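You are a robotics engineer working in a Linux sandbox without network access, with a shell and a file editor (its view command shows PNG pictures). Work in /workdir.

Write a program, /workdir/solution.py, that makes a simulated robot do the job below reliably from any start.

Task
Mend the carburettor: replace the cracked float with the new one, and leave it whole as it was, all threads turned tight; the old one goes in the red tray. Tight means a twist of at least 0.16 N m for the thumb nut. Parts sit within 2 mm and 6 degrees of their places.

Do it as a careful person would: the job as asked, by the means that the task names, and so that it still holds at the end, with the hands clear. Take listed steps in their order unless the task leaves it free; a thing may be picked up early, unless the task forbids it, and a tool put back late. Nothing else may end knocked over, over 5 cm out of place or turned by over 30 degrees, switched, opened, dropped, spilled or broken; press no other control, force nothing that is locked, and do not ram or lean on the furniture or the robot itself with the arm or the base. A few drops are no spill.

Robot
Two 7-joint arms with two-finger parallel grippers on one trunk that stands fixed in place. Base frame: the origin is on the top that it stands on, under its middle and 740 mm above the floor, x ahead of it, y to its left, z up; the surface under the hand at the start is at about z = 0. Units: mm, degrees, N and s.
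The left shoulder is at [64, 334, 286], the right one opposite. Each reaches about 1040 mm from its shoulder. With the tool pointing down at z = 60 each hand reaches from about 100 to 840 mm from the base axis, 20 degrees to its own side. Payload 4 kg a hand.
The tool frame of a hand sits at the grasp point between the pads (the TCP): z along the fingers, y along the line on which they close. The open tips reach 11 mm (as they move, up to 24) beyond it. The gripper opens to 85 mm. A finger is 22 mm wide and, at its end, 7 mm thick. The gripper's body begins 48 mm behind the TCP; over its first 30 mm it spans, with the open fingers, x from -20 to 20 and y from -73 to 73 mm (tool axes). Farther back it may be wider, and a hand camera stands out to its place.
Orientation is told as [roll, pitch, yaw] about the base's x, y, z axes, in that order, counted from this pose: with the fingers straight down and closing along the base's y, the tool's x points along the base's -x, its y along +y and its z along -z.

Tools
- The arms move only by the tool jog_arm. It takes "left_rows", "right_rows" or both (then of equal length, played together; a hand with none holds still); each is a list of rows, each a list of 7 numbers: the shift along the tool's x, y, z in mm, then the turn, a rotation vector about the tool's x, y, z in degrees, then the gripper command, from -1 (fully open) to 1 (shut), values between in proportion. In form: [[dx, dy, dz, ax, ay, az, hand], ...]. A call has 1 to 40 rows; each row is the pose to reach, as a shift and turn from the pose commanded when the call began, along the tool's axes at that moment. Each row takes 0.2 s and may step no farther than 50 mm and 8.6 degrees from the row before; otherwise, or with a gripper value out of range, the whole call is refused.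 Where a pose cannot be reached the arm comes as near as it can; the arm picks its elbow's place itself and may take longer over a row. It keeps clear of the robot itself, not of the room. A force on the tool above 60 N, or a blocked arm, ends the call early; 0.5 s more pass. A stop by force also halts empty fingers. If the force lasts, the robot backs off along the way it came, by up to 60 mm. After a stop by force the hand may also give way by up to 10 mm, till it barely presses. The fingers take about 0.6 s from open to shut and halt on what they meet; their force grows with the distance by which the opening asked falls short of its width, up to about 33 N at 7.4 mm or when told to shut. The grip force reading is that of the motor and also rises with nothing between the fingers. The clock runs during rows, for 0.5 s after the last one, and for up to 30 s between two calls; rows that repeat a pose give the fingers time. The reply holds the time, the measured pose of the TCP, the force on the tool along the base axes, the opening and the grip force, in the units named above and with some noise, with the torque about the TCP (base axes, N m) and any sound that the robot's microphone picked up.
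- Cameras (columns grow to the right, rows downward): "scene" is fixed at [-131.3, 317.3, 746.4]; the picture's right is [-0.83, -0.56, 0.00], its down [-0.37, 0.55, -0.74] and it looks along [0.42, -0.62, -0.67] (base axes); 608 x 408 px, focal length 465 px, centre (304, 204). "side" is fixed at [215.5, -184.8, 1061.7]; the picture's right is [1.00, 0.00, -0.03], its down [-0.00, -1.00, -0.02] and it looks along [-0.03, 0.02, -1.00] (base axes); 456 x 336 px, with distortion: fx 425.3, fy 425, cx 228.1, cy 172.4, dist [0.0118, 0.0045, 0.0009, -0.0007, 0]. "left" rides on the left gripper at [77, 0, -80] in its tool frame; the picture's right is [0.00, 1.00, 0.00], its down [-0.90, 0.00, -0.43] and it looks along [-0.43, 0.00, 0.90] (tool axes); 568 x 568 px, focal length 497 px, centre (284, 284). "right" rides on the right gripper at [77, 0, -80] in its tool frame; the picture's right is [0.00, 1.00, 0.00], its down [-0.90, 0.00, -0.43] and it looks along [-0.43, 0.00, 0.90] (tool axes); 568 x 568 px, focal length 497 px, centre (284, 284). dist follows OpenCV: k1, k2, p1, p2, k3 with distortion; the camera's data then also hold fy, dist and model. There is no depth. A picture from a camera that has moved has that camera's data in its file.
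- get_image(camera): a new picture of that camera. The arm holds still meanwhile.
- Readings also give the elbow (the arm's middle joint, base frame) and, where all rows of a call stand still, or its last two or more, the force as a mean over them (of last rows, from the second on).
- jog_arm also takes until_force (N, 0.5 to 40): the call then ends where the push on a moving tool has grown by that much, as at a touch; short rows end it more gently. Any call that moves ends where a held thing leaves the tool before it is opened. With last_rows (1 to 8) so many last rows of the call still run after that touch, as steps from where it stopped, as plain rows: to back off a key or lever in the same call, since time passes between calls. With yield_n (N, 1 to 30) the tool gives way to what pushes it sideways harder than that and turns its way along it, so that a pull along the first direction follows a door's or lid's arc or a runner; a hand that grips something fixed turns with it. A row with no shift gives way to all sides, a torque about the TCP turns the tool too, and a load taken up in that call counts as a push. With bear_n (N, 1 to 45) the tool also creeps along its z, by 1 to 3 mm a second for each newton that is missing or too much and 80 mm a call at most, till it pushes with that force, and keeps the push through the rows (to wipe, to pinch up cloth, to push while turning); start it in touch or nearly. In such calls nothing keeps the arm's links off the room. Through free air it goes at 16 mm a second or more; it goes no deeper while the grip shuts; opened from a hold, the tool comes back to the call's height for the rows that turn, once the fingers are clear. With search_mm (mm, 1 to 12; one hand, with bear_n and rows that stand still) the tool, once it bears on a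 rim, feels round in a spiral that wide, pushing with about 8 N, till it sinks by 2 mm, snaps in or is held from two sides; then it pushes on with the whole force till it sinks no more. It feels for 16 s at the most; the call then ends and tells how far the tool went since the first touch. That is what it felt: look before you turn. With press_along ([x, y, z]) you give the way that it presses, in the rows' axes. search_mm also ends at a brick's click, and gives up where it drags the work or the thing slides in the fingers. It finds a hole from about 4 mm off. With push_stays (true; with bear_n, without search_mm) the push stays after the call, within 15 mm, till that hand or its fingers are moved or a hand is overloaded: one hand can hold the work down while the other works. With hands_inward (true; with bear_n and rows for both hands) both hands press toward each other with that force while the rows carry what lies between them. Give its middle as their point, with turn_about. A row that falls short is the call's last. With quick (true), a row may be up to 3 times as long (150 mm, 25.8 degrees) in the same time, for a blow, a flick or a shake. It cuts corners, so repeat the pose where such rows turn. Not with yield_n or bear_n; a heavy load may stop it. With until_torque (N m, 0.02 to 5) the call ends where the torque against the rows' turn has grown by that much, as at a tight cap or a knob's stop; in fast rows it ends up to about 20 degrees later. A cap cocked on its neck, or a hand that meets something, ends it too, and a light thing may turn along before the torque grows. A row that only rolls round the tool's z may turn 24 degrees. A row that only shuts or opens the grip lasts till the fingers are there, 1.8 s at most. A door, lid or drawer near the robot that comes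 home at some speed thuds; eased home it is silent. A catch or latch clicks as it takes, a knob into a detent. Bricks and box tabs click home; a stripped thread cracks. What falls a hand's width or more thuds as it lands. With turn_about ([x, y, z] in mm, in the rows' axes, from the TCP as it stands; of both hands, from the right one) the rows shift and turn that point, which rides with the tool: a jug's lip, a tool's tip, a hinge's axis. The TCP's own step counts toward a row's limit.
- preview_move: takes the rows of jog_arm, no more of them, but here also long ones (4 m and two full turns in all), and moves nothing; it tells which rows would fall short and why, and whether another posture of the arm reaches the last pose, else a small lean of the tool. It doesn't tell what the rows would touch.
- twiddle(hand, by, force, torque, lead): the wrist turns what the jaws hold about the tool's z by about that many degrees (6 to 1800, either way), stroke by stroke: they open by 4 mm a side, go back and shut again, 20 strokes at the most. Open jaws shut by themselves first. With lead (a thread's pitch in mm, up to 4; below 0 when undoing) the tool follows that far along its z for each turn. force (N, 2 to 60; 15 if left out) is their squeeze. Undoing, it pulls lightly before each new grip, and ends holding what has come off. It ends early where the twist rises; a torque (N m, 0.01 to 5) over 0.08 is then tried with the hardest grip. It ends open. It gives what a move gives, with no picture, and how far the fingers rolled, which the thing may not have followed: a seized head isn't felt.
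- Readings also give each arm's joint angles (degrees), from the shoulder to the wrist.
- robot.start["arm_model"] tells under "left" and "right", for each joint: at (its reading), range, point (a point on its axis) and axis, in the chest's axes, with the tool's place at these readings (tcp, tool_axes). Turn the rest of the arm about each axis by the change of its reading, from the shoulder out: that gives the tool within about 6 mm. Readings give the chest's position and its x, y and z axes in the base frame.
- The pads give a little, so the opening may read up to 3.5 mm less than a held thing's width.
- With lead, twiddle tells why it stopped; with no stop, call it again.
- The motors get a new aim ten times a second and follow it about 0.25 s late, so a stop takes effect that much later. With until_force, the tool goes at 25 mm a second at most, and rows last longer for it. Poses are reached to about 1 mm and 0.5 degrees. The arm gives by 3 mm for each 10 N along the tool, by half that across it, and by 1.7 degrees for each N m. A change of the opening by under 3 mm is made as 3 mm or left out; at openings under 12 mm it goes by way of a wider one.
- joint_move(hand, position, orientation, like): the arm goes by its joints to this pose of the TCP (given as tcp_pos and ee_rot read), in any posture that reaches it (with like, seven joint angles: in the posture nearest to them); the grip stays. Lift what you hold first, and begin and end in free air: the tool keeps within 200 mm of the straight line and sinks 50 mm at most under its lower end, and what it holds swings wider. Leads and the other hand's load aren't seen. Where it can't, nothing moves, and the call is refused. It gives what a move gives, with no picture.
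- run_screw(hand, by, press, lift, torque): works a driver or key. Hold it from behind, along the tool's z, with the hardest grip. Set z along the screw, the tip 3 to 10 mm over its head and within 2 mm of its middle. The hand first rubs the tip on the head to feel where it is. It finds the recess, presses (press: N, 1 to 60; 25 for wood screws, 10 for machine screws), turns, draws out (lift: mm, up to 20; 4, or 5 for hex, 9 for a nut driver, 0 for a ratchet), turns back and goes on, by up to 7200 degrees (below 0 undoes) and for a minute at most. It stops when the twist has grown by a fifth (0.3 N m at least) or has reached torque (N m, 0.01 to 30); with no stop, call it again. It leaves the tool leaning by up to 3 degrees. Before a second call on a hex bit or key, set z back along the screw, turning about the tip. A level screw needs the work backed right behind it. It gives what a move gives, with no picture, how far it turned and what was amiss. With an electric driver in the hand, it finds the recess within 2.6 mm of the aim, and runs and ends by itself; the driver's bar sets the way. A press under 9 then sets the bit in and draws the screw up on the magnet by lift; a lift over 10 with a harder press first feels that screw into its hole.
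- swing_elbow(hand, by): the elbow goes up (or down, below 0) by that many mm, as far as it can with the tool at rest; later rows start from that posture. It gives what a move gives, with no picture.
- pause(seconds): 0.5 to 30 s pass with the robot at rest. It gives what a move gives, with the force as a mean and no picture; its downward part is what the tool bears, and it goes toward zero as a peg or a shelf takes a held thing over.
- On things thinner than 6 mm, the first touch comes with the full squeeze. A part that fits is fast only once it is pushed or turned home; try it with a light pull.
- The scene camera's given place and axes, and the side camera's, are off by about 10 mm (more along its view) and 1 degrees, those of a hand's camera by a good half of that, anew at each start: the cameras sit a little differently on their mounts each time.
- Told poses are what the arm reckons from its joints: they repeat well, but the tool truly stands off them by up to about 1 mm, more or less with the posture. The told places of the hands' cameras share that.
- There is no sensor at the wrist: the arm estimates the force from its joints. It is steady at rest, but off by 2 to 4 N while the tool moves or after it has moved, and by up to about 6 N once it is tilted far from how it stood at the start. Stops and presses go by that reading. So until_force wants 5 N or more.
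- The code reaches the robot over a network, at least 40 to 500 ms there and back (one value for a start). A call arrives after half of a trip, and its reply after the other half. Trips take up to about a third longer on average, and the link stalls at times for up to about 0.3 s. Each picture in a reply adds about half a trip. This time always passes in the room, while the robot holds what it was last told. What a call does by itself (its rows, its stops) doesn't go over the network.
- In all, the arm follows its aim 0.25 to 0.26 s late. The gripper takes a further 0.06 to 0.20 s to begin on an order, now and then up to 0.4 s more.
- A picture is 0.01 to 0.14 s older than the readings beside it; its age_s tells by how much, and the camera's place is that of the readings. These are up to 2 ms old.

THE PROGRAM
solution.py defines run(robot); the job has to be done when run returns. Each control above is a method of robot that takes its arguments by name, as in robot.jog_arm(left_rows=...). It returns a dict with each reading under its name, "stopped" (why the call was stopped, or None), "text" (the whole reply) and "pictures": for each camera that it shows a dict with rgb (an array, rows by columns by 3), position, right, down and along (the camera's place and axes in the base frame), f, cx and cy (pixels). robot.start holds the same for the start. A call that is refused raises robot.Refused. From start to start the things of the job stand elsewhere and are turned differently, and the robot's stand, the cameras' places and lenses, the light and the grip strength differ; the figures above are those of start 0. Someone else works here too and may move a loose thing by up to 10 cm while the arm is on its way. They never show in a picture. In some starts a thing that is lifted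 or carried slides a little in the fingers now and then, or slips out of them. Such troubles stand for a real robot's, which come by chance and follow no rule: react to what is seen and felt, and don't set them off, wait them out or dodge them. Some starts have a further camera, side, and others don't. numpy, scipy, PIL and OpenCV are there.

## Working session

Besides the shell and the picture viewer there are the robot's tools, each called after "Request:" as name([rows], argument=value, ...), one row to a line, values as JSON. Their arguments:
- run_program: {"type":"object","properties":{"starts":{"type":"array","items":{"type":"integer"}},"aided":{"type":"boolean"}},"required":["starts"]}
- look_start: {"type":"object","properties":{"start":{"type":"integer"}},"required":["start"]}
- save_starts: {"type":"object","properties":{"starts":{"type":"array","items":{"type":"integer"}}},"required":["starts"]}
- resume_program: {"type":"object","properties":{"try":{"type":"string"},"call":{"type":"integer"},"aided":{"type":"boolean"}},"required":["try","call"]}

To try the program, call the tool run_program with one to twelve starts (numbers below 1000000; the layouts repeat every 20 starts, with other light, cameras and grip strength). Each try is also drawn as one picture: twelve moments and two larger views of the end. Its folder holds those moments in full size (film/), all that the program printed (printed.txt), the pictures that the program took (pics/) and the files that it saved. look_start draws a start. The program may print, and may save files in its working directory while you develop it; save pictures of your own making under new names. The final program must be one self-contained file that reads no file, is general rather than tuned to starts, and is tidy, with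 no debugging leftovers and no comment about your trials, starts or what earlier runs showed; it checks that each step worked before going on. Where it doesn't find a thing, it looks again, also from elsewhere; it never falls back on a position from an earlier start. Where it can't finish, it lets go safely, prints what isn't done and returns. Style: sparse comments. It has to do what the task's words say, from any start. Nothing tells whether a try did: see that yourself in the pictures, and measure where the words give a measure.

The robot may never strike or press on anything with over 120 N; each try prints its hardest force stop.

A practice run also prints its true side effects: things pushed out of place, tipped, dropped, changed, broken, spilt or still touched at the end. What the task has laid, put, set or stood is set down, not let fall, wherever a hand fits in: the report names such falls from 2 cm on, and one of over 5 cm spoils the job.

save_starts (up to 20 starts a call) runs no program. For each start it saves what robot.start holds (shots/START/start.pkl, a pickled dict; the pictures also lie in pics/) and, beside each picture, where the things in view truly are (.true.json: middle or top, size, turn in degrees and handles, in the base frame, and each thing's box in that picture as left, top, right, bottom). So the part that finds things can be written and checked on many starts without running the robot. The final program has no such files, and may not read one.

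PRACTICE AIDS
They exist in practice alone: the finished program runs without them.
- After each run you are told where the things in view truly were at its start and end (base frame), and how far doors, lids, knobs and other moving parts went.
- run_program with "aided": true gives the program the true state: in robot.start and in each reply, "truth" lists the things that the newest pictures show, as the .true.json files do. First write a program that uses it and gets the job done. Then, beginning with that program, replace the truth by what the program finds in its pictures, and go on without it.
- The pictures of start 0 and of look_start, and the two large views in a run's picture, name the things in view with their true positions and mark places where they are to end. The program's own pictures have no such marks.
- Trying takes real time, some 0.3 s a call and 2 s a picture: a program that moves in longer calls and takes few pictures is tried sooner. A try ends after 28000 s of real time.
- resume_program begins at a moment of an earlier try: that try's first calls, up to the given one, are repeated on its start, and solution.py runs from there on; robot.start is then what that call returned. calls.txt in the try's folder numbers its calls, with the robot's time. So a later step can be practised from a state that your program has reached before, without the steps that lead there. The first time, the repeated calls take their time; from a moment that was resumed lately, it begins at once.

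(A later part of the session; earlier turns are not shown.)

View /tmp/x.png

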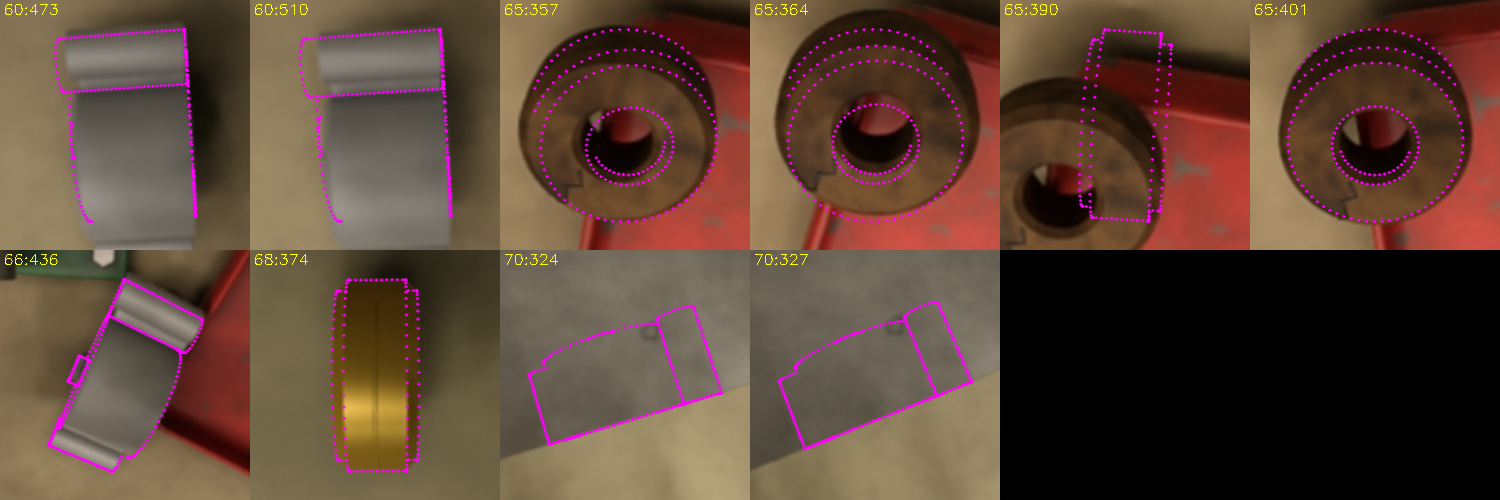

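```bash
cd /workdir && ls -la dev && cat build.sh && cat dev/p0_head.py dev/p1_vision.py
```

```text
total 288
drwxr-xr-x 3 agent agent  4096 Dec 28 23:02 .
drwxr-xr-x 7 agent agent  4096 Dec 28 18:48 ..
-rw-r--r-- 1 agent agent  2083 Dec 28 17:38 base.py
-rw-r--r-- 1 agent agent  2601 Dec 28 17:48 base2.py
-rw-r--r-- 1 agent agent   629 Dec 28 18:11 cam.py
-rw-r--r-- 1 agent agent   840 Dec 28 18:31 data.py
-rw-r--r-- 1 agent agent  1507 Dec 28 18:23 dbg.py
-rw-r--r-- 1 agent agent  2469 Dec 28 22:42 drill.py
-rw-r--r-- 1 agent agent  1261 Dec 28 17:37 e1.py
-rw-r--r-- 1 agent agent   621 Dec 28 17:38 e2.py
-rw-r--r-- 1 agent agent  1967 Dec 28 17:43 e3.py
-rw-r--r-- 1 agent agent  1540 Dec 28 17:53 e4.py
-rw-r--r-- 1 agent agent  1400 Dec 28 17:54 e5.py
-rw-r--r-- 1 agent agent   880 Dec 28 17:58 e6.py
-rw-r--r-- 1 agent agent   700 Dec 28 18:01 e7.py
-rw-r--r-- 1 agent agent  1097 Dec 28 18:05 e8.py
-rw-r--r-- 1 agent agent  5109 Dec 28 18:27 e9.py
-rw-r--r-- 1 agent agent   321 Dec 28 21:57 ed.py
-rw-r--r-- 1 agent agent  1002 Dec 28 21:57 inject.py
-rw-r--r-- 1 agent agent   917 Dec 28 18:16 layouts.py
-rw-r--r-- 1 agent agent  1720 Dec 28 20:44 lib.py
drwxr-xr-x 2 agent agent  4096 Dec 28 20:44 old
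-rw-r--r-- 1 agent agent  1945 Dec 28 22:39 p0_head.py
-rw-r--r-- 1 agent agent 18770 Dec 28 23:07 p1_vision.py
-rw-r--r-- 1 agent agent  5575 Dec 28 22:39 p2_room.py
-rw-r--r-- 1 agent agent  7969 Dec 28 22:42 p3_motion.py
-rw-r--r-- 1 agent agent 31144 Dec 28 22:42 p4_job.py
-rw-r--r-- 1 agent agent  1687 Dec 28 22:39 sim.py
-rw-r--r-- 1 agent agent  6481 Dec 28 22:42 spy.py
-rw-r--r-- 1 agent agent  2090 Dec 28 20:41 t_cal.py
-rw-r--r-- 1 agent agent  2054 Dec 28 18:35 t_coarse.py
-rw-r--r-- 1 agent agent  1554 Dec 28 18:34 t_col.py
-rw-r--r-- 1 agent agent   989 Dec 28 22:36 t_col2.py
-rw-r--r-- 1 agent agent  4154 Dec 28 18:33 t_dim.py
-rw-r--r-- 1 agent agent   709 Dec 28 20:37 t_first.py
-rw-r--r-- 1 agent agent  1386 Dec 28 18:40 t_hand.py
-rw-r--r-- 1 agent agent  1849 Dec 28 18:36 t_leaf.py
-rw-r--r-- 1 agent agent  1899 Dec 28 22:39 t_leaf2.py
-rw-r--r-- 1 agent agent  1845 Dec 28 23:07 t_rec.py
-rw-r--r-- 1 agent agent  1455 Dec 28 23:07 t_rec2.py
-rw-r--r-- 1 agent agent  2013 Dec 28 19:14 t_rims.py
-rw-r--r-- 1 agent agent 51751 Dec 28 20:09 x_ctx.pkl
-rw-r--r-- 1 agent agent  3340 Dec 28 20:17 x_drop.py
-rw-r--r-- 1 agent agent  2542 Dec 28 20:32 x_kin.py
#!/bin/bash
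cd /workdir/dev && cat p0_head.py p1_vision.py p2_room.py p3_motion.py p4_job.py "$@" > ../solution.py && cd .. && python -c "import solution" && wc -l solution.py
"""Replace the carburettor's cracked float, using one arm and its hand camera."""
import itertools
from contextlib import suppress
from dataclasses import dataclass, replace
from functools import cached_property, partial
from typing import NamedTuple

import cv2
import numpy as np
from scipy.optimize import least_squares
from scipy.spatial import ConvexHull
from scipy.spatial.distance import cdist
from scipy.spatial.transform import Rotation

UP = np.array([0.0, 0.0, 1.0])


class Trouble(Exception):
    """A step that cannot be finished."""


class Slipped(Exception):
    """The held part has left the fingers."""


def spin(vector):
    return Rotation.from_rotvec(vector, degrees=True).as_matrix()


def turn_of(matrix):
    return Rotation.from_matrix(matrix).as_rotvec(degrees=True)


def toward(angle):
    return np.array([np.cos(np.radians(angle)), np.sin(np.radians(angle)), 0.0])


def bearing(vector):
    return float(np.degrees(np.arctan2(vector[1], vector[0])))


def wrap(angle, period=360.0):
    return (angle + period / 2) % period - period / 2


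def at(point, z):
    return np.array([point[0], point[1], z], float)


def apart(a, b):
    return float(np.hypot(a[0] - b[0], a[1] - b[1]))


def hoop(radii, z, count=12, x=0.0):
    return np.array([toward(a) * r + [x, 0, z] for r in radii for a in np.arange(count) * 360 / count + 7 * r])


def border(half_x, half_y, z, count=7):
    line = np.linspace(-1, 1, count)
    return np.array([[u * half_x, v * half_y, z] for u in line for v in line if 1 in (abs(u), abs(v))])


def balls(points, radius):
    return np.c_[points, np.broadcast_to(radius, len(points))]


def lattice(reach, step, *ways):
    """Shifts on a grid along the given ways, x and y if none are given."""
    ways = np.array(ways or np.eye(3)[:2])
    line = np.arange(-round(reach / step), round(reach / step) + 1) * step
    return np.array(list(itertools.product(line, repeat=len(ways)))) @ ways


# ---------------------------------------------------------------- the parts

STUD, GASKET = 38.0, 84.0
WHOLE, NEAR, FAR, FLANK = 0.0, 0.12, -0.12, 0.72  # how squarely a rim has to face the eye to show


@dataclass
class Kind:
    """A round part. Depths count from its top face down, offsets along its x."""
    colour: str
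    seat: float  # height of its top when fitted
    lead: float  # how far over its seat it meets its post or stud
    grip: float  # height of the TCP over its top
    opening: float
    face: tuple  # two radii within its top face
    barrels: tuple  # its body: radius, depth from, depth to, offset
    rims: tuple  # its edges as seen from above: radius, depth, what shows of it, offset
    rims_below: tuple = ()
    lies: tuple = ((0, 0), (90, 0))  # tilts and rolls at which it can rest
    pitches: tuple = (-42, 52)  # how far the hand can pitch at it without touching the table

    def __post_init__(self):
        self.radius, _, self.height, _ = np.max(self.barrels, 0)
        self.extent = max(r + abs(x) for r, _, _, x in self.barrels)
        self.rims_below = self.rims_below or [(r, self.height - depth, shows, x) for r, depth, shows, x in self.rims]
        self.shell = np.vstack([hoop([r], -depth, 20, x) for r, *depths, x in self.barrels for depth in depths])
        self.inner = np.vstack([hoop(self.face, -self.height / 2, 24), 0.88 * self.shell[::2] - 0.06 * self.height * UP])
        self.worth = {**dict.fromkeys(("white", "green", "brass", "red"), -1.5), "table": -0.3, self.colour: 1}
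        if self.colour == "white":
            self.worth["grey"] = 0.6

    def below(self, axes):
        """How far the lowest point lies under the middle of the top face."""
        return self.height if axes[2, 2] > 0.999 else -np.min(self.shell @ axes[2])

    def outline(self, top, axes, eye):
        """Points on the edges that show from the eye, and the edges' directions there, in the part's frame."""
        eye = (eye - top) @ axes
        steepness = (eye[2] + self.height / 2) / np.linalg.norm(eye)
        if abs(steepness) < 0.55:
            return self.profile(eye)
        return rim_points(self.rims if steepness > 0 else self.rims_below, eye)

    def profile(self, eye):
        """The outline as seen from the side: the barrels' ends and flanks, where no barrel hides them."""
        points, ways = rim_points([(r, depth, WHOLE, x) for r, *depths, x in self.barrels for depth in depths], eye, 0.4)
        for (radius, first, last, x), side in itertools.product(self.barrels, (90, -90)):
            flank = at(toward(bearing(eye - [x, 0, 0]) + side) * radius + [x, 0, 0], 0) - UP * np.arange(first + 0.7, last, 1.2)[:, None]
            points, ways = np.vstack([points, flank]), np.vstack([ways, np.tile(UP, (len(flank), 1))])
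        rays = points[:, None] + (eye - points)[:, None] / np.linalg.norm(eye) * np.geomspace(1, 70, 14)[:, None]
        hidden = [(np.hypot(rays[..., 0] - x, rays[..., 1]) < r - 0.15) & (-rays[..., 2] > first) & (-rays[..., 2] < last)
                  for r, first, last, x in self.barrels]
        shown = ~np.any(hidden, axis=(0, 2))
        return points[shown], ways[shown]


def rim_points(rims, eye, density=1.0):
    points, ways = [], []
    for radius, depth, shows, offset in rims:
        angles = np.linspace(0, 2 * np.pi, int(28 * density + 2 * radius), endpoint=False)
        out = np.stack([np.cos(angles), np.sin(angles), 0 * angles], 1)
        rim = out * radius + [offset, 0, -depth]
        sight = (eye - rim) / np.linalg.norm(eye - rim, axis=1, keepdims=True)
        shown = np.sign(shows) * np.sum(out * sight, 1) >= abs(shows)
        points.append(rim[shown])
        ways.append(np.cross(UP, out)[shown])
    return np.vstack(points), np.vstack(ways)


def ears(*rims):
    return [(radius, depth, WHOLE, x) for radius, depth in rims for x in (STUD, -STUD)]


NUT = Kind(
    "brass", seat=134.0, lead=9.5, grip=12.5, opening=32.0, face=(4.5, 10),
    barrels=((11.3, 0, 9.2, 0), (6.7, 9.2, 14, 0)),
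    rims=((10.7, 0, WHOLE, 0), (3.22, 0, WHOLE, 0), (11.2, 9.2, NEAR, 0), (6.7, 14, FLANK, 0)),
    rims_below=((6.7, 14, WHOLE, 0), (3.22, 14, WHOLE, 0), (10.7, 9.2, WHOLE, 0), (11.2, 0, NEAR, 0)),
    lies=((0, 0), (47, 0), (90, 0), (180, 0)))
COVER = Kind(
    "white", seat=120.0, lead=45.5, grip=2.0, opening=85.0, face=(9, 24),
    barrels=((28, 0.5, 36, 0), (7.7, 0, 36, STUD), (7.7, 0, 36, -STUD), (6.5, -4, 0.5, 0)),
    rims=((25.75, 0, WHOLE, 0), (27.75, 1.9, NEAR, 0), (28, 36, FLANK, 0), *ears((7.55, 0), (3.5, 0.9))),
    rims_below=((27.8, 36, WHOLE, 0), (25, 36, WHOLE, 0), (25, 3, FAR, 0), (27.75, 1.9, FLANK, 0), *ears((7.55, 36), (3.5, 35.1))),
    lies=((0, 0), (90, 58), (90, 79), (90, 101), (90, 122), (180, 0)), pitches=(-55, 68))
RING = Kind(
    "white", seat=114.0, lead=8.6, grip=15.5, opening=40.0, face=(7, 12),
    barrels=((13.5, 0, 9, 0),),
    rims=((13.4, 0, WHOLE, 0), (4.85, 0.5, WHOLE, 0), (13.5, 8.1, NEAR, 0)))
NEW_FLOAT = Kind(
    "brass", seat=102.0, lead=30.0, grip=8.0, opening=58.0, face=(11, 18),
    barrels=((22, 2.5, 15.5, 0), (19.5, 0, 18, 0)),
    rims=((19.5, 0, WHOLE, 0), (22, 2.5, NEAR, 0), (21.9, 15.5, NEAR, 0), (9.65, 0, WHOLE, 0), (8.05, 1.8, FAR, 0)))
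OLD_FLOAT = replace(NEW_FLOAT, colour="brown")


# ---------------------------------------------------------------- pictures

COLOURS = ("none", "table", "white", "grey", "green", "brass", "red", "brown")
FLAT, RISE, FREE, YAW = np.eye(6)[:2], np.eye(6)[2:3], np.eye(6)[:3], np.eye(6)[5]


def sample(image, pixels, smooth=True):
    flat = np.clip(pixels, -1e4, 1e4).reshape(-1, 2).astype(np.float32)
    grid = np.zeros((-(-len(flat) // 1024) * 1024, 2), np.float32)
    grid[:len(flat)] = flat
    found = cv2.remap(image, grid.reshape(-1, 1024, 2), None, cv2.INTER_LINEAR if smooth else cv2.INTER_NEAREST)
    return found.reshape(len(grid), -1)[:len(flat)].reshape(pixels.shape[:-1] + image.shape[2:])


def tint(rgb):
    """Red over green, green over blue and brightness, as logarithms."""
    red, green, blue = np.moveaxis(np.log(rgb + 4), -1, 0)
    return np.stack([red - green, green - blue, (red + green + blue) / 3], -1)


class Fit(NamedTuple):
    top: np.ndarray
    axes: np.ndarray
    support: float


class View:
    """A picture with its camera. The mount is a correction of that camera's told place and axes."""

    def __init__(self, picture, mount=np.zeros(6), table=None):
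        self.rgb = cv2.GaussianBlur(np.asarray(picture["rgb"], np.float32), (0, 0), 0.8)
        self.f, self.middle = picture["f"], np.array([picture["cx"], picture["cy"]])
        self.told = np.array(picture["position"]), np.array([picture[k] for k in ("right", "down", "along")])
        self.remount(mount)
        self.table = self.table_tint() if table is None else table
        self.labels = self.label()

    def remount(self, mount):
        self.eye = self.told[0] + mount[:3] @ self.told[1]
        self.axes = spin(mount[3:]) @ self.told[1]

    def project(self, points):
        seen = (points - self.eye) @ self.axes.T
        return self.middle + self.f * seen[..., :2] / np.maximum(seen[..., 2:], 1.0)

    def inside(self, pixels, margin=0):
        return np.all((pixels >= margin) & (pixels <= np.array(self.rgb.shape[1::-1]) - 1 - margin), -1)

    def table_tint(self):
        """The commonest sandy tint where the table can be."""
        pixels = self.project(np.array([450.0, 0, 0]) + lattice(400, 8))
        seen = tint(sample(self.rgb, pixels[self.inside(pixels)]))
        seen = seen[(abs(seen[:, 0] - 0.15) < 0.2) & (abs(seen[:, 1] - 0.38) < 0.22) & (seen[:, 2] > 3.7)]
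        if len(seen) < 30:
            return np.array([0.12, 0.3, 4.8])
        usual = np.median(seen, 0)
        for _ in range(4):
            off = np.linalg.norm((seen - usual)[:, :2], axis=1)
            usual = np.median(seen[off <= max(0.08, off.min())], 0)
        return usual

    def label(self):
        warm, yellow, light = np.moveaxis(tint(self.rgb) - self.table, -1, 0)
        tests = {
            "red": (warm > 0.55) & (yellow < 0.2) & (light > -2.0),
            "brown": (warm > 0.12) & (warm < 0.4) & (yellow > 0.02) & (yellow < 0.4) & (light < -0.5) & (light > -2.6),
            "brass": (warm > -0.2) & (warm < 0.6) & (light > -1.8) & ((yellow > 0.33) | (yellow > 0.14) & (light > 0.42)),
            "green": (warm < -0.3) & (yellow > -0.03),
            "white": (yellow < -0.105) & (abs(warm + 0.08) < 0.14) & (light > -0.75),
            "grey": (yellow < -0.105) & (abs(warm + 0.08) < 0.14) & (light > -2.0),
            "table": (abs(warm) < 0.09) & (yellow > -0.09) & (yellow < 0.2) & (light > -1.3)}
        return np.select(list(tests.values()), [COLOURS.index(name) for name in tests], 0).astype(np.uint8)

    def blank(self, balls):
        """Leave balls (x, y, z, radius) out of the labels."""
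        depths = (balls[:, :3] - self.eye) @ self.axes[2]
        for pixel, depth, radius in zip(self.project(balls[:, :3]), depths, balls[:, 3]):
            if depth > 20 and abs(pixel).max() < 5000:
                cv2.circle(self.labels, (int(pixel[0]), int(pixel[1])), int(self.f * radius / depth), 0, -1)

    def colours(self, points):
        return sample(self.labels, self.project(points), smooth=False)

    def likeness(self, pattern, places, yaw):
        """How well the colours at each place match a pattern."""
        total = np.zeros(len(places))
        for points, worth in pattern:
            values = np.array([worth.get(name, 0.0) for name in COLOURS])
            total += values[self.colours(places[:, None] + points @ spin(UP * yaw).T)].mean(1)
        return total

    def filling(self, kind, fit):
        """How well the colours within a fitted part are that part's."""
        return self.likeness([(kind.inner @ fit.axes.T, kind.worth)], fit.top[None], 0.0)[0]

    def traced(self, points, ways):
        """Pixels of edge points and the edges' normals there."""
        pixels = self.project(points)
        along = self.project(points + 0.1 * ways) - pixels
        along /= np.linalg.norm(along, axis=-1, keepdims=True) + 1e-9
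        return pixels, np.stack([along[..., 1], -along[..., 0]], -1)

    @cached_property
    def grain(self):
        """Edge directions as doubled angles, with strength levelled off at one."""
        tone = cv2.GaussianBlur(np.log(self.rgb + 25), (0, 0), 1.0)
        dx, dy = (cv2.Sobel(tone, -1, *order, scale=1 / 8) for order in ((1, 0), (0, 1)))
        power = np.sum(dx * dx + dy * dy, -1) + 0.035 ** 2
        return np.dstack([np.sum(dx * dx - dy * dy, -1) / power, np.sum(2 * dx * dy, -1) / power])

    def agreement(self, kind, top, axes, shifts, every=1):
        """How well the part's outline lies on edges at each of the shifts."""
        points, ways = (a[::every] for a in kind.outline(top, axes, self.eye))
        points = top + points @ axes.T
        nx, ny = self.traced(points, ways @ axes.T)[1].T
        grain = sample(self.grain, self.project(points + shifts[:, None]))
        return (grain[..., 0] @ (nx * nx - ny * ny) + grain[..., 1] @ (2 * nx * ny)) / len(points)

    def locate(self, kind, top, axes, shifts, freedoms):
        """Search over the shifts, and over the cover's turn, then fit."""
        top = top + shifts[np.argmax(self.agreement(kind, top, axes, shifts))]
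        if kind is COVER:
            turned = [axes @ spin(UP * angle) for angle in range(-18, 19)]
            axes = max(turned, key=lambda a: self.agreement(kind, top, a, np.zeros((1, 3))))
            freedoms = [*freedoms, [0, 0, 0, *axes[:, 2]]]
        return self.refine(kind, top, axes, freedoms)

    def guesses(self, kind, foot, tilt, roll, lift):
        """The likeliest poses for a part that lies in one way, at some height over a point on the line of sight."""
        foot = foot + (self.eye - foot) * lift / (self.eye - foot)[2]
        shifts, found = lattice(3 + kind.extent / 2, 0.5 + kind.extent / 45), []
        for yaw in range(0, 360 if tilt % 180 else 180, 5) if kind is COVER else range(0, 360 if tilt % 180 else 1, 9):
            axes = spin(UP * yaw) @ spin([0, tilt, 0]) @ spin(UP * roll)
            top = foot + at(axes[:, 2] * kind.height / 2, kind.below(axes))
            worth = self.agreement(kind, top, axes, shifts, 1 + int(kind.extent / 12))
            found.append(Fit(top + shifts[np.argmax(worth)], axes, worth.max()))
        return sorted(found, key=lambda fit: fit.support)[-3:]

    def recognise(self, kind, foot):
        """The best fit among the ways in which the part can lie at about this point, or lean on something there."""
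        resting = [fit for lie in kind.lies if lie[0] % 180 == 0 or foot[2] < 50 for fit in self.guesses(kind, foot, *lie, 0)]
        fits = [self.refine(kind, top, axes, [*FLAT, YAW, [0, 0, 0, *axes[:, 2]]]) for top, axes, _ in resting]
        if max(fit.support for fit in fits) < 0.9:
            for tilt, lift in ((0, 10), (0, 20), (0, 30), (20, 0), (45, 0)):
                resting += self.guesses(kind, foot, tilt, 0, lift)
            for top, axes, _ in resting:
                top, axes, support = self.refine(kind, *self.refine(kind, top, axes, np.eye(6))[:2], np.eye(6))
                if top[2] - kind.below(axes) > foot[2] - 5:
                    fits.append(Fit(top, axes, support - 0.08))
        return max((fit._replace(support=fit.support - 0.35 * (1 - self.filling(kind, fit))) for fit in fits), key=lambda fit: fit.support)

    def edges(self, pixels, normals, spread):
        """How far along each normal the likeliest edge lies, and its strength."""
        steps = np.arange(-6, 6.1, 0.5)
        lines = pixels[:, None] + normals[:, None] * steps[:, None]
        aside = normals[:, None, ::-1] * [1, -1]
        profile = sum(sample(self.rgb, lines + k * aside) for k in (-1.5, 0, 1.5)) / 3
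        profile /= profile.mean(1, keepdims=True) + 25
        slope = np.linalg.norm(profile[:, 2:] - profile[:, :-2], axis=-1)
        before, peak, after = slope[:, :-2], slope[:, 1:-1], slope[:, 2:]
        worth = np.minimum(peak, 0.15) * np.exp(-0.5 * (steps[2:-2] / spread) ** 2) * (peak > before) * (peak >= after)
        best = (np.arange(len(pixels)), np.argmax(worth, 1))
        bend = np.minimum(before[best] - 2 * peak[best] + after[best], -1e-6)
        offset = steps[2:-2][best[1]] + 0.25 * np.clip((before[best] - after[best]) / bend, -1, 1)
        return offset, peak[best] * (worth[best] > 0) * self.inside(pixels, 8)

    def refine(self, kind, top, axes, freedoms):
        """Fit the rims to edges. Each freedom is a shift and a turn, six numbers in the base frame."""
        freedoms = np.array(freedoms, float)
        for spread in (2.5, 2.0, 1.5, 1.2, 1.2):
            points, ways = kind.outline(top, axes, self.eye)
            arms = points @ axes.T
            pixels, normals = self.traced(top + arms, ways @ axes.T)
            offset, strength = self.edges(pixels, normals, spread)
            moves = freedoms[:, None, :3] + np.cross(np.radians(freedoms[:, None, 3:]), arms)
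            effect = np.sum((self.project(top + arms + 0.1 * moves) - pixels) * normals, -1).T * 10
            change = np.zeros(len(freedoms))
            for _ in range(6):
                weight = np.minimum(strength / 0.06, 1) / (1 + ((offset - effect @ change) / (0.45 * spread)) ** 2) ** 2
                change = np.linalg.solve(effect.T * weight @ effect + 0.05 * np.eye(len(change)), effect.T * weight @ offset)
            top, axes = top + change @ freedoms[:, :3], spin(change @ freedoms[:, 3:]) @ axes
        borne_out = np.sum((abs(offset - effect @ change) < 1.0) & (strength > 0.02))
        return Fit(top, axes, borne_out / max(np.sum(self.inside(pixels, 8)), 0.75 * len(pixels)))


# ---------------------------------------------------------------- colour patterns

LEAFLET = (420.0, 193.0, 265.0)
TRAY, TRAY_FLOOR = (140.0, 110.0, 28.0), 4.0


def on_leaflet(sheet):
    """Points of the leaflet's face, given across (-1 to 1) and upward (0 to 1); it faces along x."""
    width, depth, height = LEAFLET
    return np.array([[-v * depth, u * width / 2, v * height] for u, v in sheet])


def part_pattern(kind):
    face = np.vstack([hoop(kind.face, kind.height), hoop(kind.face, kind.height / 2)])
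    return [(face, kind.worth), (hoop([kind.radius + 4 + kind.height / 2], kind.height / 2, 20), {kind.colour: -1})]


CARB_PATTERN = [
    (border(48, 38, 6), {"green": 1.2, "table": -1}),
    (border(72, 62, 0), {"table": 1, "green": -1, "white": -0.4}),
    (hoop([8, 18], 120, 6), {"white": 0.5, "table": -0.5, "green": -0.5}),
    (np.vstack([hoop([7], 131, 6, x) for x in (STUD, -STUD)]), {"brass": 1})]
TRAY_PATTERN = [
    (np.vstack([border(64, 49, 27), border(30, 25, 15, 3)]), {"red": 1, "table": -1}),
    (border(82, 67, 22), {"table": 0.7, "red": -1})]
LEAFLET_PATTERN = [
    (on_leaflet(itertools.product(np.linspace(-0.96, 0.96, 9), np.linspace(0.03, 0.97, 6))), {"white": 1, "table": -1.5, "green": 0.3}),
    (on_leaflet(itertools.product((0.5, 0.7, 0.9), (0.08, 0.2, 0.32))), {"green": 0.6}),
    (np.array([[x, y, 0] for x in (12, 30) for y in np.linspace(-200, 200, 9)]), {"table": 0.7, "white": -0.7}),
    (on_leaflet([(u, v) for u in (-1.07, 1.07) for v in np.linspace(0.1, 1, 6)] + [(u, 1.06) for u in np.linspace(-1, 1, 8)]), {"white": -0.7})]
LEAFLET_EDGES = [
    (on_leaflet([*itertools.product((-0.98, 0.98), np.linspace(0.02, 0.98, 14)), *((u, 0.015) for u in np.linspace(-0.98, 0.98, 22))]),
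     {"white": 1, "table": -1}),
    (np.vstack([on_leaflet(itertools.product((-1.035, 1.035), np.linspace(0.02, 0.98, 14))), np.linspace([7, -205, 0], [7, 205, 0], 22)]),
     {"white": -1, "table": 1}),
    LEAFLET_PATTERN[0]]


class Match(NamedTuple):
    place: np.ndarray
    yaw: float
    score: float


def match(views, pattern, places, yaws=(0.0,), count=1):
    """The best distinct places for a pattern, scored by the mean over the views."""
    scores = np.array([np.mean([v.likeness(pattern, places, yaw) for v in views], 0) for yaw in yaws])
    found = []
    for _ in range(count):
        turn, index = np.unravel_index(np.argmax(scores), scores.shape)
        near = np.linalg.norm(places - places[index], axis=1) < 30
        best = scores[turn, index]
        found.append(Match(places[near & (scores[turn] >= best - 0.03 * abs(best))].mean(0), float(yaws[turn]), float(best)))
        scores[:, near] = -9
    return found


def sharpen(views, pattern, found, reach, swing):
    for scale in (1, 1 / 3):
        yaws = found.yaw + np.linspace(-1, 1, 7) * swing * scale if swing else (found.yaw,)
        found = match(views, pattern, found.place + lattice(reach * scale, reach * scale / 5), yaws)[0]
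    return found
```

```bash
cd /workdir && cat dev/p2_room.py
```

```text
# ---------------------------------------------------------------- free space

FLIP = np.diag([-1.0, 1.0, -1.0])


class Pose(NamedTuple):
    """TCP, the direction in which the camera stands out, and where the fingers lean to (its length in degrees)."""
    p: np.ndarray
    heading: float
    lean: np.ndarray = np.zeros(3)

    @property
    def axes(self):
        return spin(np.cross(self.lean, UP)) @ spin(UP * (self.heading - 180)) @ FLIP

    @property
    def pitch(self):
        return float(self.lean @ toward(self.heading))

    def level(self, z):
        return self._replace(p=at(self.p, z))

    def shifted(self, by):
        return self._replace(p=self.p + by)

    def resembles(self, other):
        return np.linalg.norm(self.p - other.p) < 70 and np.linalg.norm(turn_of(self.axes.T @ other.axes)) < 25


def aimed(spot, target, heading, pitch):
    """The pose that puts a point of the tool frame on the target, a little higher where the fingers slant."""
    pose = Pose(target, heading, toward(heading) * pitch)
    return pose.shifted(UP * min(0.17 * abs(pitch), 7) - pose.axes @ spot)


def in_steps(poses, step):
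    """The way through the poses, cut into steps that the arm can follow."""
    path = []
    for a, b in zip(poses, poses[1:]):
        turn = np.hypot(b.heading - a.heading, 1.2 * np.linalg.norm(b.lean - a.lean))
        turn = max(turn, np.linalg.norm(turn_of(a.axes.T @ b.axes)))
        count = int(max(1, np.ceil(np.linalg.norm(b.p - a.p) / step), np.ceil(turn / 7)))
        path += [Pose(*(u + (v - u) * k / count for u, v in zip(a, b))) for k in range(1, count + 1)]
    return path


def finger_balls(opening):
    half = opening / 2
    finger = (half + 4, 16, 7), (half + 4, 2, 7), (half + 8, -14, 10), (half + 16, -34, 12), (half / 2 + 38, -62, 15)
    return np.array([(x, side * y, z, r) for side in (-1, 1) for x in (-5, 5) for y, z, r in finger], float)


def hand_balls(opening):
    """The hand and the wrist as balls in the tool frame: x, y, z, radius."""
    body = [(0, 0, -75, 28), (0, 0, -115, 45), (90, 0, -88, 26), (55, 0, -100, 18), (-50, 0, -108, 26), (50, 0, -155, 50)]
    return np.vstack([finger_balls(opening), body, [(0, 0, -z, 52) for z in range(160, 341, 60)]])


class Room:
    """What stands on the table, as upright posts (x, y, radius, height), the leaning leaflet and the table's edge."""

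    def __init__(self, shoulders, parts):
        self.fixtures = [(0, 0, 65, 250), (0, 0, 25, 1200), *((x, y, 55, 330) for x, y, _ in shoulders)]
        self.stand = np.vstack([shoulder + hoop([60], 0) for shoulder in shoulders])
        self.parts, self.tray, self.leaflet, self.idle_arm = parts, None, None, None
        self.grid = np.array([500.0, 0, 0]) + lattice(760, 15)
        self.bare, self.edges = np.zeros((0, 3)), None

    def map(self, views):
        """Add the stretches of bare table that the views show."""
        around = self.grid[:, None] + hoop([15, 35, 55], 0)
        bare = np.any([view.colours(around) == COLOURS.index("table") for view in views], 0).mean(1) > 0.95
        self.bare, self.grid = np.vstack([self.bare, self.grid[bare & (self.grid[:, 0] > 0)]]), self.grid[~bare]
        self.edges = ConvexHull(np.vstack([self.bare, self.stand])[:, :2]).equations

    def inside(self, points):
        """How far the points are from leaving the known table; there may be a wall beyond it."""
        return 55 - np.max(points[..., :2] @ self.edges[:, :2].T + self.edges[:, 2], -1)

    def gap(self, points, without=None):
        posts = self.fixtures + [post for part in self.parts if part is not without for post in part.posts]
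        if self.tray:
            walls = self.tray.place + border(TRAY[0] / 2, TRAY[1] / 2, 0) @ spin(UP * self.tray.yaw).T
            posts += [(x, y, 9, TRAY[2]) for x, y, _ in walls]
        x, y, radius, height = np.transpose(posts)
        gaps = np.maximum(np.hypot(points[:, :1] - x, points[:, 1:2] - y) - radius, points[:, 2:] - height).min(1)
        if not self.leaflet:
            return gaps
        foot, facing, _ = self.leaflet
        width, depth, height = LEAFLET
        across, behind, z = (points - foot) @ toward(facing + 90), (foot - points) @ toward(facing), points[:, 2]
        face = (z * depth - behind * height) / np.hypot(depth, height)
        return np.minimum(gaps, np.max([abs(across) - width / 2 - 30, -behind, behind - depth, z - height, face], axis=0))

    def clearance(self, body, without=None):
        return float(np.min(self.gap(body[:, :3], without) - body[:, 3]))

    def leeway(self, body, without=None):
        """The clearance, also from the table's edge and the idle arm."""
        idle = np.min(cdist(body[:, :3], self.idle_arm[:, :3]) - self.idle_arm[:, 3], 1)
        return min(self.clearance(body, without), float(np.min(np.minimum(self.inside(body), idle) - body[:, 3])))

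    def lookalikes(self, kind):
        """Balls round the known things that could be taken for a lost part."""
        sheet = on_leaflet(itertools.product(np.linspace(-1, 1, 22), np.linspace(0.03, 1, 16)))
        known = [balls(self.leaflet.place + sheet @ spin(UP * self.leaflet.yaw).T, 16)]
        for part in self.parts:
            if part.top is not None and part.kind.colour == kind.colour and (part.kind is NUT or not part.on_seat):
                known.append(balls(part.top + np.vstack([part.kind.shell, part.kind.inner]) @ part.axes.T, 8))
        return np.vstack(known)

    def open_places(self, places):
        return places[(self.gap(places) > -15) & (self.inside(places) > 0)]
```

```bash
cd /workdir && cat dev/p3_motion.py
```

```text
# ---------------------------------------------------------------- the arm

class Arm:
    UPPER, FORE, WRIST, NEAREST, FARTHEST = 421.0, 314.0, 310.0, 275.0, 716.0

    def __init__(self, robot, side):
        self.robot, self.side, self.state = robot, side, robot.start
        self.sense = 1 if side == "right" else -1
        joints = robot.start["arm_model"][side]["point"]
        self.shoulder = at(joints[0], joints[1][2]) + robot.start["chest position"]
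        camera = robot.start["pictures"][side]
        self.camera, self.gaze = (camera["position"] - self.p) @ self.axes, camera["along"] @ self.axes
        self.opening, self.load = 85.0, None
        self.sync()

    def read(self, name):
        return np.array(self.state[f"{self.side}_{name}"], float)

    @property
    def p(self):
        return self.read("tcp_pos")

    @property
    def axes(self):
        return Rotation.from_euler("xyz", self.read("ee_rot"), degrees=True).as_matrix() @ FLIP

    @property
    def width(self):
        return float(self.read("width"))

    def sync(self):
        """Take the measured pose for the commanded one."""
        self.aim = p, axes = self.p, self.axes
        lean = toward(bearing(axes[:, 2])) * np.degrees(np.arccos(min(-axes[2, 2], 1.0)))
        heading = bearing(spin(np.cross(UP, lean)) @ axes[:, 0])
        roughly = self.outward(p) + self.sense * self.read("joint angles")[6]
        self.pose = Pose(p, roughly + wrap(heading - roughly), lean)

    def links(self):
        """Balls along the arm."""
        joints = [at(self.shoulder, 30), self.shoulder, self.read("elbow"), *(self.p - self.axes[:, 2] * d for d in (self.WRIST, 60))]
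        return balls(np.vstack([np.linspace(a, b, 14) for a, b in zip(joints, joints[1:])]), 50)

    def body(self, pose, hand):
        """The hand's balls and some for the forearm, in the base frame."""
        axes = pose.axes
        wrist = pose.p - axes[:, 2] * self.WRIST
        forearm = np.linspace(wrist, at((wrist + self.shoulder) / 2, self.shoulder[2] + 230), 5)
        return np.vstack([balls(pose.p + hand[:, :3] @ axes.T, hand[:, 3]), balls(forearm, 50)])

    def outward(self, p):
        return bearing(p - self.shoulder)

    def twist(self, pose):
        return pose.heading - self.outward(pose.p)

    def reaches(self, pose):
        """Whether the wrist is neither too near the shoulder nor too far from it, nor bent too sharply."""
        along = pose.axes[:, 2]
        wrist = pose.p - along * self.WRIST - self.shoulder
        reach = np.linalg.norm(wrist)
        if reach > self.FARTHEST or np.hypot(*wrist[:2]) < max(self.NEAREST - max(0.0, wrist[2] - 50) / 3, 120):
            return False
        slope = np.arcsin(wrist[2] / reach) - np.arccos((reach ** 2 + self.FORE ** 2 - self.UPPER ** 2) / (2 * reach * self.FORE))
        return at(toward(bearing(wrist)) * np.cos(slope), np.sin(slope)) @ along > -0.42

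    def leaning(self, p, twist):
        """The pose at p that leans no farther than the arm's reach demands."""
        out = self.outward(p)
        poses = (Pose(p, out + twist, toward(out) * lean) for lean in sorted(range(-50, 51, 2), key=abs))
        return next(filter(self.reaches, poses), Pose(p, out + twist))

    def arc(self, a, b):
        """Poses from a to b on a curve about the shoulder."""
        first, last = (np.array([apart(q.p, self.shoulder), self.outward(q.p), q.p[2], self.twist(q)]) for q in (a, b))
        if apart(a.p, b.p) < 20 and abs(a.heading - b.heading) < 20:
            return [a, b]
        count = 2 + int(max(apart(a.p, b.p) / 30, abs(b.heading - a.heading) / 13))
        between = [self.leaning(at(self.shoulder + toward(out) * radius, z), twist)
                   for radius, out, z, twist in np.linspace(first, last, count)]
        return [a, *between, b]

    def ways(self, a, b):
        """Arcs from a to b with the wrist turning on the way, at the end or at the start."""
        yield self.arc(a, b)
        for place, wrist in ((b, a), (a, b)):
            corner = self.leaning(place.p, self.twist(wrist))
            yield self.arc(a, corner) + self.arc(corner, b)[1:]

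    def call(self, name, **arguments):
        self.state = getattr(self.robot, name)(**arguments)
        if self.load and self.width < 2 * self.load.radius - 9:
            self.load = None
            self.sync()
            raise Slipped

    def play(self, rows, **options):
        """Run rows of shifts and turns; False if the arm was stopped or fell short."""
        rows = [[float(v) for v in (*row, 1 - self.opening / 42.5)] for row in rows]
        self.call("jog_arm", **{self.side + "_rows": rows}, **options)
        if self.state["stopped"] or "out of reach" in self.state["text"]:
            self.sync()
            return False
        p, axes = self.aim
        self.aim = (p + axes @ rows[-1][:3], axes @ spin(rows[-1][3:6]))
        return True

    def move(self, *poses, step=35, **options):
        """Go through the poses on straight lines; False if the arm was stopped or fell short."""
        path = in_steps((self.pose, *poses), step)
        while path:
            p, axes = self.aim
            rows = [[*axes.T @ (q.p - p), *turn_of(axes.T @ q.axes)] for q in path[:40]]
            rows = list(itertools.takewhile(lambda row: np.linalg.norm(row[3:]) < 160, rows))
            if not self.play(rows, **options):
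                return False
            self.pose, path = path[len(rows) - 1], path[len(rows):]
        return True

    def straighten(self):
        """Lift the hand and take the plain posture with the elbow up, in which all joints have room."""
        self.move(self.pose.level(max(self.p[2], 370)))
        pose = self.leaning(self.p, np.clip(self.twist(self.pose), -100, 100))
        angles = Rotation.from_matrix(pose.axes @ FLIP).as_euler("xyz", degrees=True)
        like = [self.sense * self.outward(pose.p), 20, 0, 85, 0, 80, float(self.sense * self.twist(pose))]
        with suppress(self.robot.Refused):
            self.call("joint_move", hand=self.side, position=pose.p.tolist(), orientation=angles.tolist(), like=like)
            self.sync()

    def feel(self, z, force):
        """Go straight up or down to z; False if a touch holds the tool back."""
        goal, (line, axes) = self.pose.level(z), self.aim
        for _ in range(5):
            before = self.p[2]
            if self.move(goal, step=4, until_force=force):
                if abs(self.p[2] - z) < 3.2:
                    return True
                self.move(goal.level(self.p[2]))
                break
            self.aim, self.pose = (at(line, self.p[2]), axes), goal.level(self.p[2])
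            if abs(self.p[2] - before) < 0.7:
                break
        return False

    def roll(self, angle, sink=0.0):
        """Turn about the fingers, slowly enough for the wrist to do it without the elbow."""
        count = int(np.ceil(abs(angle) / 10.5))
        if not self.play(np.linspace(0, [0, 0, sink, 0, 0, angle], count + 1)[1:]):
            raise Trouble("the wrist was stopped in a turn")
        self.pose = Pose(self.pose.p - UP * sink, self.pose.heading - angle)

    def rest(self):
        self.play([[0] * 6])

    def settle(self):
        """Take up the servo's standing error."""
        for _ in range(4):
            if apart(self.p, self.pose.p) <= 0.45 and abs(self.p[2] - self.pose.p[2]) <= 0.7:
                return
            self.aim = (self.p, self.aim[1])
            self.move(self.pose, self.pose)

    def open_to(self, opening):
        self.opening, self.load = opening, None
        self.rest()

    def shut(self, kind):
        """Close on a part; False, with the fingers open again, if the width is not the part's."""
        self.open_to(0.0)
        if not 2 * kind.radius - 3 < self.width < kind.radius + kind.extent + 2.5:
            self.open_to(kind.opening)
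            return False
        self.load = kind
        return True
```

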